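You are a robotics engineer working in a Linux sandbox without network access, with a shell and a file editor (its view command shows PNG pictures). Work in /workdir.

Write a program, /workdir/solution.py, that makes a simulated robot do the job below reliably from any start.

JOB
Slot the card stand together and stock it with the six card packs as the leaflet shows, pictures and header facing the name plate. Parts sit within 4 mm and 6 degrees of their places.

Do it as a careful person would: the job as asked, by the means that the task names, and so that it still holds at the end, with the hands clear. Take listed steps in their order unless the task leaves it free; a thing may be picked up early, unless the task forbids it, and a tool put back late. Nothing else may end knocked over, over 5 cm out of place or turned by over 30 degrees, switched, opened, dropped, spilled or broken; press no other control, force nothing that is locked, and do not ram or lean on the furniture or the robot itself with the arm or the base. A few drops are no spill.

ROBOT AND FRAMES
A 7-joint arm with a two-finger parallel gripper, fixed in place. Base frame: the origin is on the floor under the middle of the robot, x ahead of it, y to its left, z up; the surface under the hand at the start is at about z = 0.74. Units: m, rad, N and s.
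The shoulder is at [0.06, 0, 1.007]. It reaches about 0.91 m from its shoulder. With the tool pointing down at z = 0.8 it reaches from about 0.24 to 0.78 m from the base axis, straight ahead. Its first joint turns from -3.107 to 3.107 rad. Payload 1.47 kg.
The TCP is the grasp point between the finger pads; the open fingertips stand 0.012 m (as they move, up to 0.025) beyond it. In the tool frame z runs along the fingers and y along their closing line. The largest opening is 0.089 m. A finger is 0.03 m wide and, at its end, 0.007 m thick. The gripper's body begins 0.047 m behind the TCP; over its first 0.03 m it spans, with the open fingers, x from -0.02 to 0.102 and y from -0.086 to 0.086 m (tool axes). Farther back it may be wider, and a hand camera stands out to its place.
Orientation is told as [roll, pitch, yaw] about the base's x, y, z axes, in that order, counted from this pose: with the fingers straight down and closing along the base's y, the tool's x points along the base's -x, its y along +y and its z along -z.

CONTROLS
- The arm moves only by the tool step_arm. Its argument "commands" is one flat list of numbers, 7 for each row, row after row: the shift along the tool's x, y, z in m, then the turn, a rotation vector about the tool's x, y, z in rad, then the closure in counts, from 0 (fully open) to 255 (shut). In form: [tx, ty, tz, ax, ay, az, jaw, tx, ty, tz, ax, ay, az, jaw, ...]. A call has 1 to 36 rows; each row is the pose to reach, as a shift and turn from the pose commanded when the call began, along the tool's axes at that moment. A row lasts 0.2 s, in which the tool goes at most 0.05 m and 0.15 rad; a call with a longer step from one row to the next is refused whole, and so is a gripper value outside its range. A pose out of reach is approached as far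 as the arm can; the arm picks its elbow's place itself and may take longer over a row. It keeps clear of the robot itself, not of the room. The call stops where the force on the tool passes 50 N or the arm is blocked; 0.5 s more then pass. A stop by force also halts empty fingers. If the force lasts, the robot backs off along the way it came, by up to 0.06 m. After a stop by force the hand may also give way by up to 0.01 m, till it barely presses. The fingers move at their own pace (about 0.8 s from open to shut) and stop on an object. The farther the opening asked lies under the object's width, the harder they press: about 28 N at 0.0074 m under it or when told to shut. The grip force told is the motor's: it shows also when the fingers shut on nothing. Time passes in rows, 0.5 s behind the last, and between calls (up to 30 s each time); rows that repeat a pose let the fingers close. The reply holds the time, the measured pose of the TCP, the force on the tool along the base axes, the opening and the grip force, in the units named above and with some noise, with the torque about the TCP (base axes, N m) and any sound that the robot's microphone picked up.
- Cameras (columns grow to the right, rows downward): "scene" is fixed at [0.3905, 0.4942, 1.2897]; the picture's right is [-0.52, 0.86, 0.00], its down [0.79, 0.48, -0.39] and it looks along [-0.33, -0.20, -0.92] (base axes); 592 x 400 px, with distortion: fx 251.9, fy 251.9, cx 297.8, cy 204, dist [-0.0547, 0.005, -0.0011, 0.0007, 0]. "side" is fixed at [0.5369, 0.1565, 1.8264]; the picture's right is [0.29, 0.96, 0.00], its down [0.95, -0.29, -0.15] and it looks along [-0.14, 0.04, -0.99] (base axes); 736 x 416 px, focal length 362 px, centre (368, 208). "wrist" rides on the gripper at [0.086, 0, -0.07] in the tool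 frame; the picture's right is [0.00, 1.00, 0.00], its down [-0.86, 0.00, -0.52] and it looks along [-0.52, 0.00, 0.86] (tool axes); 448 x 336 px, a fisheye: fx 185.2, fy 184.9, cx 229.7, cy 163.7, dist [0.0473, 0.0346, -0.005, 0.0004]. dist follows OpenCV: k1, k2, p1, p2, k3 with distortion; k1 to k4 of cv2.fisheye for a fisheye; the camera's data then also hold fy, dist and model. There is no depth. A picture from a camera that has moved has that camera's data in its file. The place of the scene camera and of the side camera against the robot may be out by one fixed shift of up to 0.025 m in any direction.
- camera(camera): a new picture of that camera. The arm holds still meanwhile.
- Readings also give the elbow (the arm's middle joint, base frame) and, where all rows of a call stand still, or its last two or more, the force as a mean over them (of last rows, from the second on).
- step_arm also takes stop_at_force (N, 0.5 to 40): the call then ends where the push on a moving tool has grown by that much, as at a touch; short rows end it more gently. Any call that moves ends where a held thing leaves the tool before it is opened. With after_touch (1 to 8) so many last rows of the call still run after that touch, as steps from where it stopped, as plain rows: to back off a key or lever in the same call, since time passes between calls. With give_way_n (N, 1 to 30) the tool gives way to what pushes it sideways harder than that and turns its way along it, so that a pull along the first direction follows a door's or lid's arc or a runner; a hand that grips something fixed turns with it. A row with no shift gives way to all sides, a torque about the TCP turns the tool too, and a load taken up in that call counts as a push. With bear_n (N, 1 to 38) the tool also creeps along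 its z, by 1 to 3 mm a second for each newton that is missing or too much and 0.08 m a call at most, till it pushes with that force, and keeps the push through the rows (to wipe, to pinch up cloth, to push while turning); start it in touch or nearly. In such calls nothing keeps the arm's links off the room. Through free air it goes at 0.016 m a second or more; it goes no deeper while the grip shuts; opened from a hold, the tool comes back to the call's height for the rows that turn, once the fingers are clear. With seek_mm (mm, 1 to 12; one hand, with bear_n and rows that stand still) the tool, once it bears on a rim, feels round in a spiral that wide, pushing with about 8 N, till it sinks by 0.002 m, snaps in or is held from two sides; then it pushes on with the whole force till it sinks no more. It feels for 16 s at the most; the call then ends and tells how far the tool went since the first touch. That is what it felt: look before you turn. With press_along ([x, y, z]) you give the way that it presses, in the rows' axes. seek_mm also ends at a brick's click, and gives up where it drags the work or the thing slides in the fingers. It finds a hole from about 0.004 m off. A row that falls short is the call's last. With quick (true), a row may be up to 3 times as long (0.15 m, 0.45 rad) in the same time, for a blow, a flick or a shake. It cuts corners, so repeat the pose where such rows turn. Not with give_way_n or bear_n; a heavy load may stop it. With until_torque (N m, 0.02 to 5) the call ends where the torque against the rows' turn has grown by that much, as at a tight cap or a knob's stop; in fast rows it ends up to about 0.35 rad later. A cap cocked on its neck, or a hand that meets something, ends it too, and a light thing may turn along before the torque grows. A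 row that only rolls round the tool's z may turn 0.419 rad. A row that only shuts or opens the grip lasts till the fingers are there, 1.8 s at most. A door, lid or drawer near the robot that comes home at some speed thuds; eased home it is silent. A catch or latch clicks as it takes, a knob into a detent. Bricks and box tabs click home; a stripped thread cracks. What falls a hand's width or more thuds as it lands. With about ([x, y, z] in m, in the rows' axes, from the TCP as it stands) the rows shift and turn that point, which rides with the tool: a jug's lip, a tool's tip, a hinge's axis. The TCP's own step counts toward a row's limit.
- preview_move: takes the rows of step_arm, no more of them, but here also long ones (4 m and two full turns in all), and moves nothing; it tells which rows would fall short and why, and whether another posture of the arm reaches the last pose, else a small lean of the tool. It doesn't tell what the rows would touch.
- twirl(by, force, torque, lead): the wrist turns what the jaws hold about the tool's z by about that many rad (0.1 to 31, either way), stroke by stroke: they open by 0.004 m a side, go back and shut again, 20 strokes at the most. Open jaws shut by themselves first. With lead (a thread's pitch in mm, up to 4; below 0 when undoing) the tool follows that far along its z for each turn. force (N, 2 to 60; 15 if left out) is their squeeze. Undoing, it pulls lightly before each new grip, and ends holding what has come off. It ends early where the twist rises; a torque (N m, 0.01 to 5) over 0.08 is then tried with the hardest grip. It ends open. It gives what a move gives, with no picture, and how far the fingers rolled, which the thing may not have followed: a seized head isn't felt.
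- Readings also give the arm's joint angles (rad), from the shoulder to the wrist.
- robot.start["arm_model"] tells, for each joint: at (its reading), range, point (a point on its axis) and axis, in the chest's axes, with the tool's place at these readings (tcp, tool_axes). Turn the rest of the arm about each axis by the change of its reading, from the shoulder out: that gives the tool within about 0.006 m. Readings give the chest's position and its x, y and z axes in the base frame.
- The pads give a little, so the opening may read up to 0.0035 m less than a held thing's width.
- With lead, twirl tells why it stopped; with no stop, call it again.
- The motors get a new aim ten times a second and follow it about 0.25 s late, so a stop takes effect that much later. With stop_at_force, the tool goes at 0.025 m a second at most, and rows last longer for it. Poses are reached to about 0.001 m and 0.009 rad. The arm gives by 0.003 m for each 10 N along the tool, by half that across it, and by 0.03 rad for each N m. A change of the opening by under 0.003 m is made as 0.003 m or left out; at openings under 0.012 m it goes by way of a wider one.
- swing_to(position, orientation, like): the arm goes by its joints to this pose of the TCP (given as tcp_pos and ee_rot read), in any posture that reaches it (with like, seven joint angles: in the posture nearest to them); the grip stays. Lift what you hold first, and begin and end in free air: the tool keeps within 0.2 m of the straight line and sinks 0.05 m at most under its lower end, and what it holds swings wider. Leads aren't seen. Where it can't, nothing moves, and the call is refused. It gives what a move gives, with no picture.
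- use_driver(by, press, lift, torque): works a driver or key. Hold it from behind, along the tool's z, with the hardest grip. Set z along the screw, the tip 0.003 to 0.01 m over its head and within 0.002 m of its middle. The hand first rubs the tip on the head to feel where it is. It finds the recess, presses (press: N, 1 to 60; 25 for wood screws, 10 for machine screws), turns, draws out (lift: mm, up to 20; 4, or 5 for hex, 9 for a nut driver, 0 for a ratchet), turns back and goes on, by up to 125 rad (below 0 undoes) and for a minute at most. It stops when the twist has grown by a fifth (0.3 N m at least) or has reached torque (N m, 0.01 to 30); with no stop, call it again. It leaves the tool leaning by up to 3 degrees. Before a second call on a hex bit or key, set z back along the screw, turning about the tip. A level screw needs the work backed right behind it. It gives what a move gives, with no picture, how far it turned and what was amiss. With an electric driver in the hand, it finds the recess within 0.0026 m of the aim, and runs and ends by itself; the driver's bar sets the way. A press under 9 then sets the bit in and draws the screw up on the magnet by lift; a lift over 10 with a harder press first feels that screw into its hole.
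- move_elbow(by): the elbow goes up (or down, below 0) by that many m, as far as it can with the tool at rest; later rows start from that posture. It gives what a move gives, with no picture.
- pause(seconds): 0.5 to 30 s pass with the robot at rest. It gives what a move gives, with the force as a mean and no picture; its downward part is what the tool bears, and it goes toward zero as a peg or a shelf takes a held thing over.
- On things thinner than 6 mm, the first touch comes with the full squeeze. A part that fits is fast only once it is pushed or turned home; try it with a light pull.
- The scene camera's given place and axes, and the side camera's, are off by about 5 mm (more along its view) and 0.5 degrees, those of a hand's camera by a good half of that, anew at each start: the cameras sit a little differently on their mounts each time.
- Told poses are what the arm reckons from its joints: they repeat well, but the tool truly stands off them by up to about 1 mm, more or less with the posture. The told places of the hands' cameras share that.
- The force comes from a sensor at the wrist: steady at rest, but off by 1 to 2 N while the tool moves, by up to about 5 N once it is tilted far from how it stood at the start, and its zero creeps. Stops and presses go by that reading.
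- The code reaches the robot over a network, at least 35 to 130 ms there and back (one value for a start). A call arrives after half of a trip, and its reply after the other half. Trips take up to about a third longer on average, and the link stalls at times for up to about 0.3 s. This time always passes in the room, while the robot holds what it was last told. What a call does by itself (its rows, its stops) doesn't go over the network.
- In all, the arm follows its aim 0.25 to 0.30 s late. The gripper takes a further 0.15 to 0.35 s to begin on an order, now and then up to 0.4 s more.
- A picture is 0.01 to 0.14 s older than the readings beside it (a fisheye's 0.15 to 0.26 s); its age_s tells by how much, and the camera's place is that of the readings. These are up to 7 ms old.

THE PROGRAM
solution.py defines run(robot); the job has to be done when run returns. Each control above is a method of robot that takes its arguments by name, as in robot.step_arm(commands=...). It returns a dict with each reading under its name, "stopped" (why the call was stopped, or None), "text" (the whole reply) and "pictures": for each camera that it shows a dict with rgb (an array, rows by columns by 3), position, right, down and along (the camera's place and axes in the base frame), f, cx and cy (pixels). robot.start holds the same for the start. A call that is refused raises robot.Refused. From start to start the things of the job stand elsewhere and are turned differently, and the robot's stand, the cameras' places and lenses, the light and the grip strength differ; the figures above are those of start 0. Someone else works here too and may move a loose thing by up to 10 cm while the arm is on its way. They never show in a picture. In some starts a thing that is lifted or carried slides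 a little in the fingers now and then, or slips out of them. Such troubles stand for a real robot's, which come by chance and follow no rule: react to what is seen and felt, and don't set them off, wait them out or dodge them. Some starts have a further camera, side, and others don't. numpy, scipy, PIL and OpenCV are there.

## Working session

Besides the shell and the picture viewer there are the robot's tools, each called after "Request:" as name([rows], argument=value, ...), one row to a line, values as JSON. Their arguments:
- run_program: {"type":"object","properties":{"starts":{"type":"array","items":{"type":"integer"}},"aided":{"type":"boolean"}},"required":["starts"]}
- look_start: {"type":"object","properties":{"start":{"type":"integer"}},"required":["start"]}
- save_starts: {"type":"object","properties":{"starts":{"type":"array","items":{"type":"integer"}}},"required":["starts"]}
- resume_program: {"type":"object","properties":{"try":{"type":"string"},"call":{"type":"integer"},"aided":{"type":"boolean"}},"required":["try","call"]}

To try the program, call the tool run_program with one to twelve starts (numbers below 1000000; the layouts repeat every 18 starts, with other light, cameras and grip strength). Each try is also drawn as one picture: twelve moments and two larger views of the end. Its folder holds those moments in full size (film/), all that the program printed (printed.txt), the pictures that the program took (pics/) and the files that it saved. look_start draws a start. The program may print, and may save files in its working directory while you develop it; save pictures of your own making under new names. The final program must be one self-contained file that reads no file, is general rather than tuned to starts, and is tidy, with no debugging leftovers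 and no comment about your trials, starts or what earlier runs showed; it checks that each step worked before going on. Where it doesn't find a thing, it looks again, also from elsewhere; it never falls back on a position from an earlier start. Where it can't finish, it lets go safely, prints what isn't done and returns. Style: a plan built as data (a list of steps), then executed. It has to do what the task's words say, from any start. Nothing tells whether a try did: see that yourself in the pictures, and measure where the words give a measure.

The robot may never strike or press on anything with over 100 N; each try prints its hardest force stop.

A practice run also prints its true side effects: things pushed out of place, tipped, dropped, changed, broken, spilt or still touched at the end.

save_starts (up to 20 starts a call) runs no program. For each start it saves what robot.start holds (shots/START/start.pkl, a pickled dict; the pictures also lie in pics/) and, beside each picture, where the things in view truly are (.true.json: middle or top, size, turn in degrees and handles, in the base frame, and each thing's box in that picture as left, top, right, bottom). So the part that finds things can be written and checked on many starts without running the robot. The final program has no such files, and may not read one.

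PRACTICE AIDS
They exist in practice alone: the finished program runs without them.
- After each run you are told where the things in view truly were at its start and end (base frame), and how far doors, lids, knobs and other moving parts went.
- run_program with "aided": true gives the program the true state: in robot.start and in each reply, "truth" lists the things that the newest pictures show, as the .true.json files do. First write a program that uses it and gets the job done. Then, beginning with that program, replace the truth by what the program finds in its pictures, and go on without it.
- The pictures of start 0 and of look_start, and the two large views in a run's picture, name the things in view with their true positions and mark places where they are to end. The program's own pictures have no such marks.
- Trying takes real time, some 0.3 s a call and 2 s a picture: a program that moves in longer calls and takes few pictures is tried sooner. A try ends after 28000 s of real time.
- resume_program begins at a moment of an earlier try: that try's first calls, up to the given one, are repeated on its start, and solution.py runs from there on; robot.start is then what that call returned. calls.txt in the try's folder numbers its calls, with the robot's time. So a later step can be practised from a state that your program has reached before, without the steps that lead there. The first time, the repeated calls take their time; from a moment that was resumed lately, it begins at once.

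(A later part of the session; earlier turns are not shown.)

View /workdir/v/s.png

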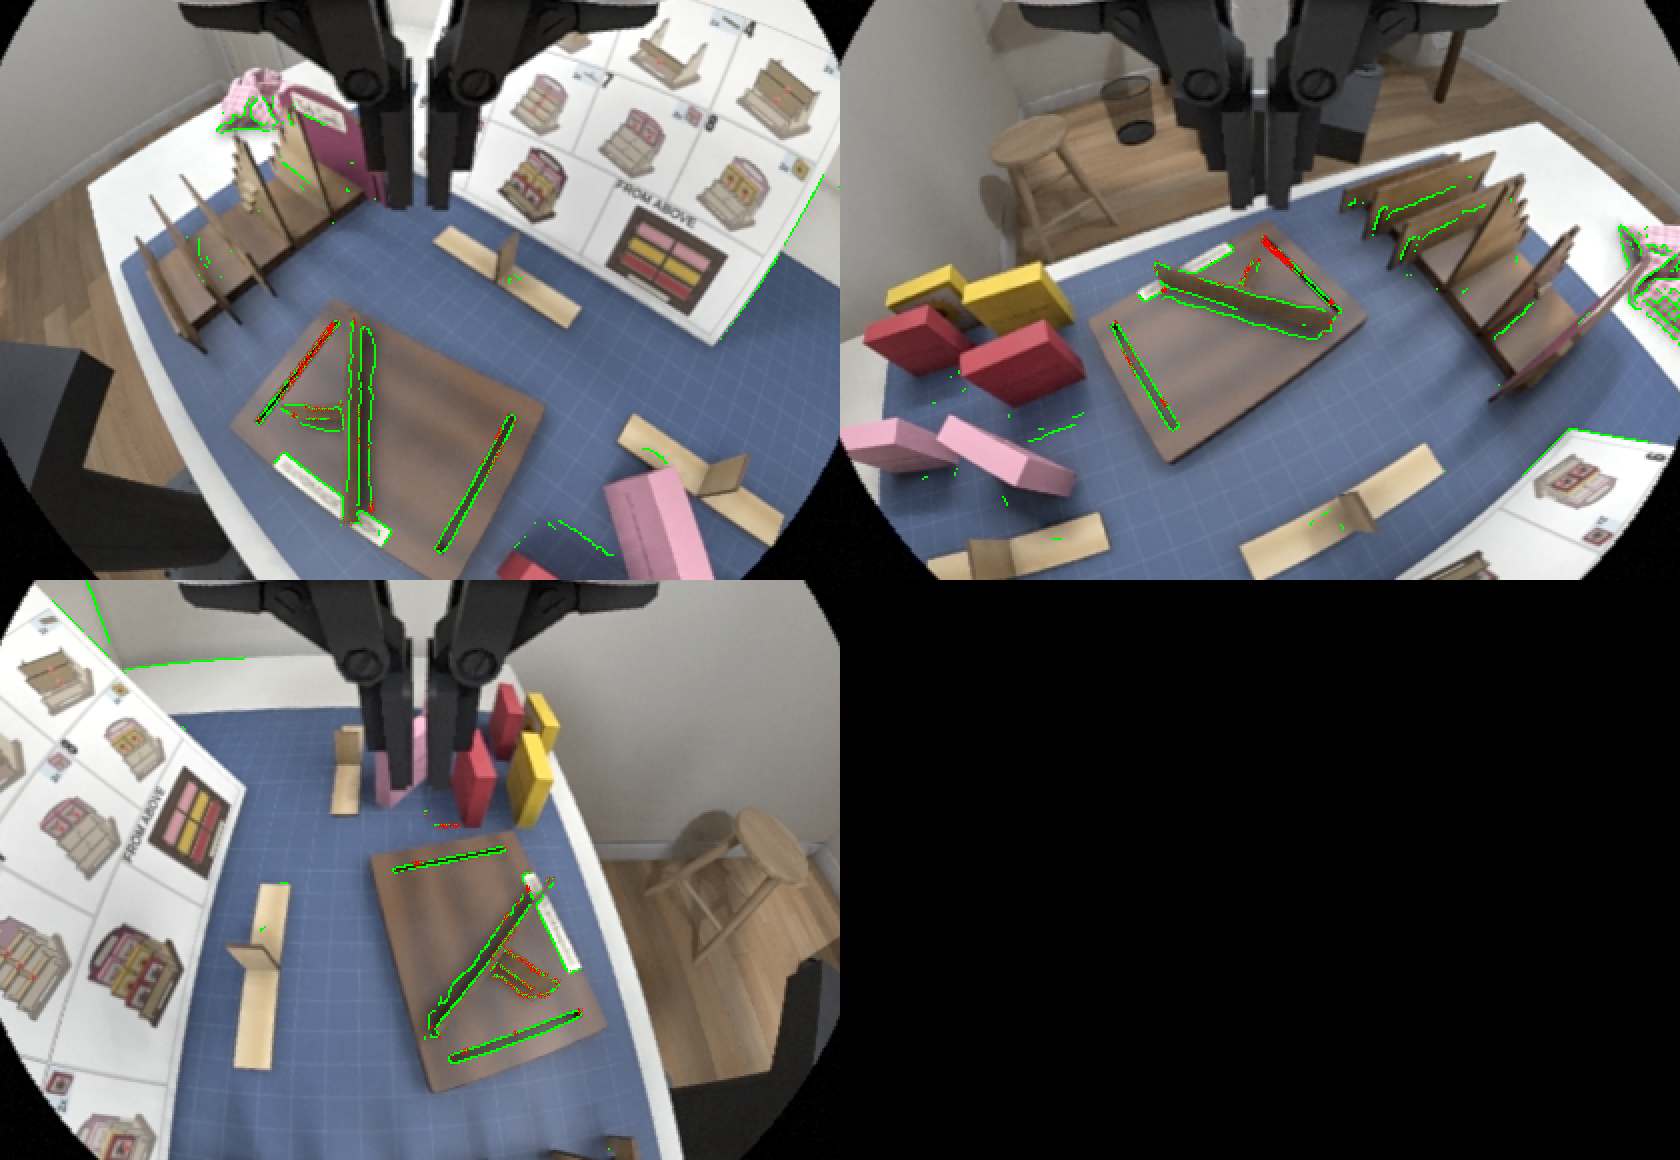

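```bash
cd /workdir && ls && wc -l src/*.py
```

```text
A3.pkl
base.py
build.sh
data.py
dev.py
ed.py
lib0.py
meas.py
mount3.pkl
pics
runs
sheet.py
shots
sol.py
solution.py
src
start0
t1.py
t10.py
t11.py
t12.py
t13.py
t14.py
t15.py
t16.py
t17.py
t18.py
t19.py
t2.py
t20.py
t21.py
t22.py
t23.py
t24.py
t25.py
t26.py
t27.py
t28.py
t29.py
t3.py
t30.py
t31.py
t4.py
t5.py
t6.py
t7.py
t8.py
t9.py
v
  155 src/a_geometry.py
  145 src/b_parts.py
  215 src/c_camera.py
  398 src/d_finder.py
  117 src/e_room.py
  158 src/f_grips.py
  107 src/g_arm.py
   20 src/h_plan.py
  212 src/i_eyes.py
  272 src/j_worker.py
   43 src/z_collect.py
   81 src/z_dev.py
   11 src/z_x.py
 1934 total
```

```bash
cd /workdir && cat src/a_geometry.py src/b_parts.py
```

```text
"""Slots the card stand together and stocks it with the six card packs."""
import contextlib
import functools
import itertools
from collections import namedtuple

import cv2
import numpy as np
from scipy.ndimage import distance_transform_edt
from scipy.spatial.transform import Rotation

MM = 0.001
DEG = np.pi / 180
X, Y, Z = np.eye(3)


class Trouble(Exception):
    """Something did not go as it should."""


# ---------------------------------------------------------------- poses

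def frame(rotation=np.eye(3), position=(0, 0, 0)):
    pose = np.eye(4)
    pose[:3, :3], pose[:3, 3] = rotation, position
    return pose


def shift(x=0.0, y=0.0, z=0.0):
    return frame(position=(x, y, z))


def turn(axis, angle):
    return frame(Rotation.from_rotvec(np.multiply(axis, angle)).as_matrix())


def flat(x, y, z, yaw):
    return shift(x, y, z) @ turn(Z, yaw)


def twist(step):
    return frame(Rotation.from_rotvec(step[3:]).as_matrix(), step[:3])


def untwist(pose):
    return np.r_[pose[:3, 3], Rotation.from_matrix(pose[:3, :3]).as_rotvec()]


def inverse(pose):
    return frame(pose[:3, :3].T, -pose[:3, :3].T @ pose[:3, 3])


def apply(pose, points):
    return np.asarray(points) @ pose[:3, :3].T + pose[:3, 3]


def unit(vectors):
    return vectors / (np.linalg.norm(vectors, axis=-1, keepdims=True) + 1e-12)


def yaw_of(pose):
    return np.arctan2(pose[1, 0], pose[0, 0])


def lean_of(tools):
    return np.arccos(np.clip(-tools[..., 2, 2], -1, 1))


def wrap(angle):
    return (angle + np.pi) % (2 * np.pi) - np.pi


def apart(a, b):
    """Distance and angle between two poses."""
    step = untwist(inverse(a) @ b)
    return np.linalg.norm(step[:3]), np.linalg.norm(step[3:])


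# ---------------------------------------------------------------- shapes

EDGE_SPACING = 1.25 * MM


def box(x, y, z):
    """A box from its spans in mm, as its middle and half size in m."""
    spans = np.array([x, y, z], float) * MM
    return np.array([spans.mean(1), np.ptp(spans, axis=1) / 2])


def lowest(pose, boxes):
    return (apply(pose, boxes[:, 0])[:, 2] - boxes[:, 1] @ np.abs(pose[2, :3])).min()


def oblong(u, v):
    return [(u[0], v[0]), (u[1], v[0]), (u[1], v[1]), (u[0], v[1])]


def prism(outline, axis, span, only=None):
    """Edges of an anticlockwise outline (mm) drawn out along an axis.

    An edge is its two ends and, for each of its faces, the normal and the way across.
    """
    w, u, v = np.roll(np.eye(3), -axis, axis=0)
    ring = [(a * u + b * v) * MM for a, b in outline]
    low, high = (w * s * MM for s in span)
    edges = []
    for k, here in enumerate(ring):
        before, after = ring[k - 1], ring[(k + 1) % len(ring)]
        out, last = unit(np.cross(after - here, w)), unit(np.cross(here - before, w))
        depth = -out * min(np.ptp(np.array(ring) @ out), 0.03)
        edges.append((here + high, after + high, w, depth, out, low - high))
        edges.append((here + low, after + low, -w, depth, out, high - low))
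        if np.cross(last, out) @ w > 0.5:
            edges.append((here + low, here + high, last, before - here, out, after - here))
    return [e for e in edges if only is None or only((e[0] + e[1]) / 2 / MM)]


def mark(outline, axis, level, facing):
    """Edges of an outline drawn on a face."""
    edges = prism(outline, axis, (level, level))
    normal = np.eye(3)[axis] * facing
    return [(a, b, normal, across, normal, -unit(across)) for a, b, n, across, _, _ in edges if n[axis] > 0.5]


class Shape:
    """A thing's edges, as points to look for in pictures, and the boxes that it fills."""

    def __init__(self, edges, boxes):
        self.boxes = np.array(boxes)
        rows, order = [], []
        for a, b, *faces in edges:
            half = max(0, int((np.linalg.norm(b - a) / 2 - 1.2 * MM) / EDGE_SPACING))
            order += range(-half, half + 1)
            rows += [[(a + b) / 2 + unit(b - a) * k * EDGE_SPACING, unit(b - a), *faces] for k in range(-half, half + 1)]
        rows = np.array(rows).reshape(-1, 6, 3)
        self.points, self.tangents, self.order = rows[:, 0], rows[:, 1], np.array(order, int)
        self.normals, self.across = rows[:, [2, 4]], rows[:, [3, 5]]


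class Body:
    """A thing with a pose, which may ride on another."""

    def __init__(self, name, shape, pose, parent=None):
        self.name, self.shape, self.local, self.parent = name, shape, pose, parent

    @property
    def pose(self):
        return self.local if self.parent is None else self.parent.pose @ self.local

    def put(self, pose, parent=None):
        self.parent = parent
        self.local = pose if parent is None else inverse(parent.pose) @ pose

    def chain(self):
        return [self] + (self.parent.chain() if self.parent else [])

# ---------------------------------------------------------------- the robot

SHOULDER = np.array([0.06, 0.0, 1.007])
DOWN = frame(np.diag([-1.0, 1.0, -1.0]))
CAMERA = shift(0.0863, 0, -0.0687) @ turn(Y, -31.18 * DEG) @ turn(Z, 90 * DEG)
FULL_OPENING = 0.0889


def fingertip(width):
    """How far the fingertips stand beyond the TCP at an opening."""
    return np.sqrt(0.055 ** 2 - (width / 2 - 0.009) ** 2) - 0.0299


@functools.lru_cache(maxsize=64)
def hand_boxes(width):
    """The hand in the tool frame: each finger from its pad up, then body and wrist, and last the camera."""
    half, tip = width / 2 / MM, fingertip(width) / MM
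    boxes = []
    for side in (1, -1):
        for wide, y, z in ((15.5, (0, 7), (39, 0)), (9, (7, 13.5), (39, 9.5)), (15.5, (0, 18), (52, 38)),
                           (13, (0, 35), (72, 51))):
            boxes.append(box((-wide, wide), (side * (half + y[0]), side * (half + y[1])), (tip - z[0], tip - z[1])))
        boxes.append(box((-8, 8), (side * 30, side * (52 + 0.78 * half)), (-85, -33 - 0.3 * half)))
    return np.array(boxes + [box((-27, 27), (-52, 52), (-90, -45)), box((-36, 36), (-52, 52), (-150, -90)),
                             box((-58, -30), (-22, 22), (-123, -81)), box((-52, 52), (-52, 52), (-290, -150)),
                             box((70, 113), (-14, 14), (-102, -62)), box((30, 80), (-7, 7), (-135, -88))])


def reach_left(tool):
    """How much farther the arm could stretch at this pose."""
    axis = tool[..., :3, 2]
    wrist = tool[..., :3, 3] - 0.247 * axis - SHOULDER
    return 0.6488 - np.hypot((wrist * axis).sum(-1), np.linalg.norm(np.cross(wrist, axis), axis=-1) - 0.076)


WRIST_BOXES = np.array([box((-62, 125), (-70, 70), (-60, 55))])
FOREARM_BOXES = np.array([box((-330, 0), (-65, 65), (-62, 62))])
UPPER_ARM, FOREARM = 0.2977, 0.3512


def arm_links(tool):
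    """Pose and boxes of the wrist and of the forearm, with the elbow up."""
    axis = tool[:3, 2]
    top = tool[:3, 3] - 0.247 * axis - SHOULDER
    outward = top
    for _ in range(3):
        across = unit(outward - axis * (outward @ axis))
        wrist = top - 0.076 * across
        span, sideways = np.linalg.norm(wrist), unit(np.cross(Z, wrist))
        bend = np.arccos(min(1, (FOREARM ** 2 + span ** 2 - UPPER_ARM ** 2) / (2 * FOREARM * span)))
        forearm, outward = (unit(wrist) * np.cos(a) + np.cross(sideways, unit(wrist)) * np.sin(a) for a in (bend, bend + 0.22))
    return [(frame(np.array([across, np.cross(axis, across), axis]).T, SHOULDER + wrist), WRIST_BOXES),
            (frame(np.array([forearm, sideways, np.cross(forearm, sideways)]).T, SHOULDER + wrist), FOREARM_BOXES)]


# ---------------------------------------------------------------- the kit (mm)

TABLE, MAT = 0.740, 0.746
PLY = (-2.5, 2.5)
SLOT_ROWS = (-52.5, -17.5, 17.5, 52.5)
STEP_TOPS = (42, 76, 110, 144)


def notch(middle, mouth, floor):
    """A slot with a chamfered mouth, as it is met going anticlockwise round a panel."""
    way = np.sign(floor - mouth)
    half = [(4.7, mouth), (3.2, mouth + 3 * way), (3.2, floor)]
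    return [(middle - way * w, v) for w, v in half] + [(middle + way * w, v) for w, v in half[::-1]]


def side_shape(inward):
    outline = [(-65, 11.5), (-55, 11.5), (-55, 0), (55, 0), (55, 11.5), (65, 11.5)]
    boxes, edges = [box(PLY, (-55, 55), (0, 12))], []
    for row, top in zip(SLOT_ROWS[::-1], STEP_TOPS[::-1]):
        outline += [(min(row + 13.1, 65), top), *notch(row, top, top - 16), (max(row - 12.4, -65), top)]
        boxes.append(box(PLY, (row - 12.4, 65), (max(top - 34, 11.5), top)))
        if top > STEP_TOPS[0]:
            boxes.append(box(PLY, (row - 17, row), (top - 34, top - 17)))
            ledge = sorted((2.5 * inward, 9.5 * inward)), (row - 28.5, row - 6.5), (top - 64, top - 59)
            boxes.append(box(*ledge))
            edges += prism(oblong(*ledge[:2]), 2, ledge[2], lambda at: abs(at[0]) > 4 and at[2] > top - 60)
    return Shape(edges + prism(outline, 0, PLY), boxes)


def panel_shape(height, depth, arch=0):
    top = [(80 * np.cos(a), height + arch * np.sin(a)) for a in np.linspace(0, np.pi, 15)] if arch else []
    outline = [(-98, 0), *notch(-85, 0, depth), *notch(85, 0, depth), (98, 0), (98, height), *top, (-98, height)]
    boxes = [box((-98, 98), PLY, (0, height))]
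    boxes += [box((-x, x), PLY, (height, z - 0.3)) for x, z in top[1:7]]
    return Shape(prism([(z, x) for x, z in outline[::-1]], 1, PLY), boxes)


def block_shape(*blocks, marks=(), only=None):
    edges = [edge for x, y, z in blocks for edge in prism(oblong(x, y), 2, z, only)]
    return Shape(edges + list(marks), [box(*block) for block in blocks])


PLINTH = block_shape(((-105, 105), (-75, 75), (-18, 0)), only=lambda at: at[2] > -5 and at[1] > -70,
                     marks=[edge for x in (-85, 85) for edge in mark(oblong((x - 3.2, x + 3.2), (-56, 56)), 2, 0, 1)])
LEFT_SIDE, RIGHT_SIDE = side_shape(1), side_shape(-1)
LOW_RAIL, TALL_RAIL, HEADER = panel_shape(38, 12.5), panel_shape(72, 46.5), panel_shape(100, 46.5, arch=25)
DIVIDER = (-2, 2), (-14.4, 14.4), (4, 53)
SHELF = block_shape(((-81, 81), (-14.4, 14.4), (0, 4)), DIVIDER)
PACK_BLOCK = (-38, 38), (-10, 10), (-38, 38)
PACK = block_shape(PACK_BLOCK, marks=mark(oblong((-30.5, 30.5), (-30.5, 30.5)), 1, -10, -1))
FRONT = PACK.normals[..., 1] < -0.5
PACK.across[FRONT] = 7.5 * MM * unit(PACK.across[FRONT])
RACK = block_shape(((-60, 60), (-14, 264), (0, 18)), only=lambda at: at[2] > 10)
LEAFLET = block_shape(((-211, 211), (0, 303), (-4, 0)))

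SHAPES = {"left side": LEFT_SIDE, "right side": RIGHT_SIDE, "low rail": LOW_RAIL, "tall rail": TALL_RAIL, "header": HEADER,
          "shelf": SHELF, "rose pack": PACK, "sunflower pack": PACK, "strawberry pack": PACK, "plinth": PLINTH, "rack": RACK}

FIXTURES = PLINTH, RACK
QUARTERS = [turn(Y, k * 90 * DEG) for k in range(4)]
HALF_TURN = turn(Z, np.pi)

# How a thing can rest on the mat, best first.
RESTS = {
    SHELF: [np.eye(4)],
    PACK: [shift(z=0.038), shift(z=0.010) @ turn(X, -90 * DEG), *(shift(z=0.038) @ QUARTERS[k] for k in (1, 3))],
}

# How a thing may be found on a level face.
LIES = {shape: [np.eye(4), *(turn(axis, angle * DEG) for axis in axes for angle in (-90, 90))] for shape, axes in (
    (PLINTH, ()), (RACK, ()), (PACK, [X]), (SHELF, [X]), (LOW_RAIL, [X]), (TALL_RAIL, [X]), (HEADER, [X]),
    (LEFT_SIDE, [Y]), (RIGHT_SIDE, [Y]))}

# How a panel can stand in a slot of the rack.
STANCES = {shape: [np.eye(4), *(shift(z=0.098) @ QUARTERS[k] @ shift(z=-height / 2) for k in (1, 3))]
           for shape, height in ((LOW_RAIL, 0.038), (TALL_RAIL, 0.072), (HEADER, 0.1))}
STANCES.update({shape: [turn(Z, -90 * DEG), turn(Z, -90 * DEG) @ shift(z=0.065) @ turn(X, -90 * DEG) @ shift(z=-0.072)]
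                for shape in (LEFT_SIDE, RIGHT_SIDE)})

# The panels as they are packed, in the frame of the rack, whose origin lies on the mat under the first slot.
RACK_SLOTS = [(name, flat(0, y * MM, 0.006, yaw * DEG)) for name, y, yaw in (
    ("low rail", 0, 0), ("tall rail", 45, 0), ("tall rail", 90, 0),
    ("left side", 140, -90), ("right side", 195, -90), ("header", 250, 0))]

# The bench, in a frame on the middle of the mat: mat, table and the bounds of the working space.
BENCH = block_shape(((-389, 389), (-284, 284), (-6, 0)), ((-670, 620), (-300, 590), (-50, -6)),
                    ((650, 700), (-900, 900), (0, 900)), only=lambda at: at[2] > -1 and at[0] < 400)
MAT_SIZE = 2 * BENCH.boxes[0, 1, :2]
LEAFLET_PLACE = shift(0, 0.088, 0.004) @ turn(X, 60 * DEG)
```

```bash
cd /workdir && cat src/c_camera.py
```

```text
# ---------------------------------------------------------------- pictures

LENS_CIRCLE = 222
EDGE_NOISE = 0.8
PROFILE_STEP = 0.25


class Picture:
    """A picture in linear light, with its lens, the hand that took it and the camera's mount on that hand."""

    def __init__(self, data, mount, width):
        self.rgb = data["rgb"].astype(np.float32) ** 2 / 255
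        axes = np.array([data["right"], data["down"], data["along"]]).T
        told = frame(Rotation.from_matrix(axes).as_matrix(), data["position"])
        self.hand, self.mount, self.width = Body("hand", None, told @ inverse(CAMERA)), mount, width
        self.focal = np.array([data["f"], data.get("fy", data["f"])])
        self.centre = np.array([data["cx"], data["cy"]])
        self.dist = data["dist"]
        spots = self.grid()[60:280:7, 70:380:7].reshape(-1, 2)
        self.grain = np.percentile(edge_profiles(self, spots, np.tile((0.6, 0.8), (len(spots), 1)), PROFILE_STEP), 45)

    @property
    def pose(self):
        return self.hand.pose @ self.mount.local

    def bend(self, angle):
        k, a2 = self.dist, angle * angle
        return angle * (1 + a2 * (k[0] + a2 * (k[1] + a2 * (k[2] + a2 * k[3]))))

    def pixels(self, local):
        """Pixels of points given in the camera's frame."""
        off = np.hypot(local[..., 0], local[..., 1]) + 1e-12
        return local[..., :2] * (self.bend(np.arctan2(off, local[..., 2])) / off)[..., None] * self.focal + self.centre

    def project(self, points):
        return self.pixels(apply(inverse(self.pose), points))

    def grid(self):
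        return np.stack(np.indices(self.rgb.shape[:2])[::-1], axis=-1)

    def rays(self):
        """The direction of each pixel, in the base frame."""
        plane, angles = (self.grid() - self.centre) / self.focal, np.linspace(0, 1.5, 200)
        angle = np.interp(np.linalg.norm(plane, axis=-1, keepdims=True), self.bend(angles), angles)
        return np.dstack([unit(plane) * np.sin(angle), np.cos(angle)]) @ self.pose[:3, :3].T

    def inside(self, pixels, margin=3):
        framed = (pixels > margin) & (pixels < np.array(self.rgb.shape[1::-1]) - 1 - margin)
        return framed.all(-1) & (np.linalg.norm(pixels - self.centre, axis=-1) < LENS_CIRCLE - margin)


def sample(image, pixels, method=cv2.INTER_LINEAR):
    grid = pixels.astype(np.float32).reshape(-1, pixels.shape[-2], 2)
    values = cv2.remap(image, grid, None, method)
    return values.reshape(pixels.shape[:-1] + image.shape[2:])


def hidden(eye, points, pose, boxes, grow=0.0):
    """Which points lie behind one of the boxes, seen from the eye."""
    back = inverse(pose)
    start = apply(back, points)
    way = apply(back, eye) - start
    way = np.where(np.abs(way) < 1e-9, 1e-9, way)[:, None]
    middle = (boxes[:, 0] - start[:, None]) / way
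    half = (boxes[:, 1] + grow) / np.abs(way)
    return (np.maximum((middle - half).max(-1), 0) < np.minimum((middle + half).min(-1), 1)).any(-1)


def in_view(picture, points, things):
    """Which points neither the hand nor one of these things hides."""
    eye, shows = picture.pose[:3, 3], np.ones(len(points), bool)
    points = points + 0.004 * unit(eye - points)
    blockers = [(body.pose, body.shape.boxes, MM) for body in things if body.shape is not BENCH]
    for pose, boxes, grow in [(picture.hand.pose, hand_boxes(picture.width)[:-2], 2 * MM), *blockers]:
        if shows.any():
            shows[shows] = ~hidden(eye, points[shows], pose, boxes, grow)
    return shows


def give(x=0.0, y=0.0, z=0.0, roll=0.0, pitch=0.0, yaw=0.0):
    """How far a pose may be off, along and about its own axes, in mm and degrees."""
    return np.r_[np.array([x, y, z]) * MM, np.array([roll, pitch, yaw]) * DEG] + 1e-7


def clear_edges(picture, body, things):
    """The edge points of a body that the picture shows well: their numbers, pixels and normals."""
    shape, pose, eye = body.shape, body.pose, picture.pose[:3, 3]
    to_camera = inverse(picture.pose) @ pose
    pixels = picture.pixels(apply(to_camera, shape.points))
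    along = picture.pixels(apply(to_camera, shape.points + EDGE_SPACING * shape.tangents)) - pixels
    stride = np.ceil(2.2 / np.linalg.norm(along, axis=1).clip(1e-3)).astype(int)
    index = np.flatnonzero(picture.inside(pixels, 6) & (stride < 12) & (shape.order % stride == 0))
    points, normals = shape.points[index], unit(along)[:, ::-1] * (1, -1)
    facing = np.einsum("nkj,nj->nk", shape.normals[index], apply(inverse(pose), eye) - points) > 0
    spread = picture.pixels(apply(to_camera, points[:, None] + shape.across[index])) - pixels[index, None]
    spread = np.abs(np.einsum("nkj,nj->nk", spread, normals[index])) * facing
    index = index[(spread >= 2.4).any(1) & ~((spread > 0.35) & (spread < 2.4)).any(1)]
    raised = apply(pose, shape.points + 0.3 * MM * shape.normals.sum(1))
    index = index[~hidden(eye, raised[index], pose, shape.boxes)]
    index = index[in_view(picture, raised[index], [other for other in things if other is not body])]
    return index, pixels[index], normals[index]


def edge_profiles(picture, pixels, normals, reach):
    """How strong a colour step there is at each offset from the pixels, along their normals."""
    count = int(reach / PROFILE_STEP) + 3
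    lines = pixels[:, None] + PROFILE_STEP * np.arange(-count, count + 1)[:, None] * normals[:, None]
    sideways = (normals[:, ::-1] * (1, -1))[:, None]
    colours = sum(sample(picture.rgb, lines + k * sideways, cv2.INTER_CUBIC) for k in (-1, 0, 1)) / 3
    slope = colours[:, 6:] - colours[:, :-6]
    grey = slope.mean(-1, keepdims=True)
    level = 1.6 * cv2.blur(colours.mean(-1), (21, 1))[:, 3:-3].clip(0) + 4
    return np.sqrt(grey[..., 0] ** 2 + 1.5 * ((slope - grey) ** 2).sum(-1)) / level


def nearest_edges(profiles):
    """The likeliest edge in each profile: its offset and its strength."""
    left, middle, right = profiles[:, :-2], profiles[:, 1:-1], profiles[:, 2:]
    at = PROFILE_STEP * (np.arange(middle.shape[1]) - middle.shape[1] // 2)
    rank = np.sqrt(middle) * np.exp(-(at / at[-1]) ** 2) * ((middle >= left) & (middle > right))
    rows, best = np.arange(len(profiles)), rank.argmax(1)
    left, middle, right = left[rows, best], middle[rows, best], right[rows, best]
    fine = 0.5 * (left - right) / np.minimum(left - 2 * middle + right, -1e-6)
    return at[best] + PROFILE_STEP * fine.clip(-0.8, 0.8), middle * (rank[rows, best] > 0)


def edge_slopes(picture, body, index, normals, movers):
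    """The pixels of edge points, and how far each goes along its normal with each shift and turn of each mover."""
    back = inverse(picture.pose)
    local = apply(back @ body.pose, body.shape.points[index])
    pixels = picture.pixels(local)
    slope = ((picture.pixels(local[:, None] + 1e-5 * np.eye(3)) - pixels[:, None]) * normals[:, None]).sum(-1) / 1e-5
    rows = np.zeros((len(index), len(movers), 6))
    links = [(link, back @ link.pose, 1) for link in body.chain()]
    for link, pose, sign in [*links, (picture.hand, back @ picture.hand.pose, -1), (picture.mount, np.eye(4), -1)]:
        if link in movers:
            both = np.hstack([slope @ pose[:3, :3], np.cross(local - pose[:3, 3], slope) @ pose[:3, :3]])
            rows[:, movers.index(link)] += sign * both
    return pixels, rows


def search(profiles, offsets, slopes):
    """The move, in units of its give, that brings the most points onto edges; found by narrowing samples."""
    random = np.random.default_rng(0)
    spread = np.percentile(np.linalg.norm(slopes, axis=1), 80)
    tries, size = np.vstack([np.zeros(6), 1.2 * random.normal(size=(900, 6))]), 1.0
    while True:
        blur = int(0.3 * size * spread / PROFILE_STEP)
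        table = cv2.dilate(profiles / (profiles + 0.1), np.ones((1, 2 * blur + 1)))
        at = ((offsets + tries @ slopes.T) / PROFILE_STEP + table.shape[1] / 2).astype(int).clip(0, table.shape[1] - 1)
        best = tries[np.argsort(0.15 * (tries ** 2).sum(1) - table[np.arange(len(table)), at].sum(1))[:20]]
        if size * spread < 0.7:
            return best[0]
        size *= 0.4
        tries = np.vstack([best, np.repeat(best, 20, axis=0) + size * random.normal(size=(400, 6))])


def fit(pictures, bodies, things, free):
    """Moves what is free, each within its give, till the bodies' edges lie on the edges in the pictures.

    Gives, for each body, how many of its edge points were found and how many should show, for the edges along each axis.
    """
    movers, sigma = list(free), np.array(list(free.values()))
    total = np.zeros_like(sigma)

    def visible():
        sights = [(picture, body, *clear_edges(picture, body, things)) for picture in pictures for body in bodies]
        return [sight for sight in sights if len(sight[2])]

    def advance(step):
        total[:] += step
        for mover, part in zip(movers, step * sigma):
            mover.local = mover.local @ twist(part)

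    sights = visible()
    if sights and movers:
        slopes = np.vstack([edge_slopes(p, body, index, normals, movers)[1] for p, body, index, _, normals in sights]) * sigma
        spread = np.linalg.norm(slopes, axis=2)
        reach = min(3 * np.percentile(np.linalg.norm(spread, axis=1), 99) + 2, 40)
        profiles = np.vstack([edge_profiles(p, pixels, normals, reach) for p, _, _, pixels, normals in sights])
        step = np.zeros_like(sigma)
        for k in np.flatnonzero(spread.max(0) > 1):
            mine = spread[:, k] > 1e-3
            step[k] = search(profiles[mine], np.einsum("nmj,mj->n", slopes[mine], step), slopes[mine, k])
        advance(step)
    for reach in (3, 2, 1.75)[:3 if movers else 1]:
        matches, found = [], {body: np.zeros((2, 3)) for body in bodies}
        for picture, body, index, pixels, normals in visible():
            offset, strength = nearest_edges(edge_profiles(picture, pixels, normals, reach))
            weight = np.clip((strength - 1.2 * picture.grain) / 0.1, 0, 1)
            axes = np.abs(body.shape.tangents[index]).argmax(1)
            found[body] += np.bincount(axes, (strength > 2.5 * picture.grain) & (np.abs(offset) < 1), 3), np.bincount(axes, None, 3)
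            matches.append((picture, body, index, pixels + offset[:, None] * normals, normals, weight))
        for scale in np.geomspace(reach / 2, reach / 4.5, 3 if movers else 0):
            matrix, vector = np.eye(total.size), -total.ravel()
            for picture, body, index, target, normals, weight in matches:
                pixels, rows = edge_slopes(picture, body, index, normals, movers)
                rows, miss = (rows * sigma).reshape(len(index), -1), ((target - pixels) * normals).sum(1)
                trust = weight / (1 + (miss / scale) ** 2) ** 2 / EDGE_NOISE ** 2
                matrix += rows.T @ (rows * trust[:, None])
                vector += rows.T @ (trust * miss)
            advance(np.linalg.solve(matrix, vector).reshape(total.shape))
    return found


def share(found):
    hits, count = found.sum(1)
    return hits / (count + 2)


def amiss(found, least):
    """Whether too few edges were found, in all or along one axis, for a thing to be where it was looked for."""
    hits, count = found
    return hits.sum() + 5 < least * count.sum() or (hits + 3 < 0.75 * least * count).any()
```

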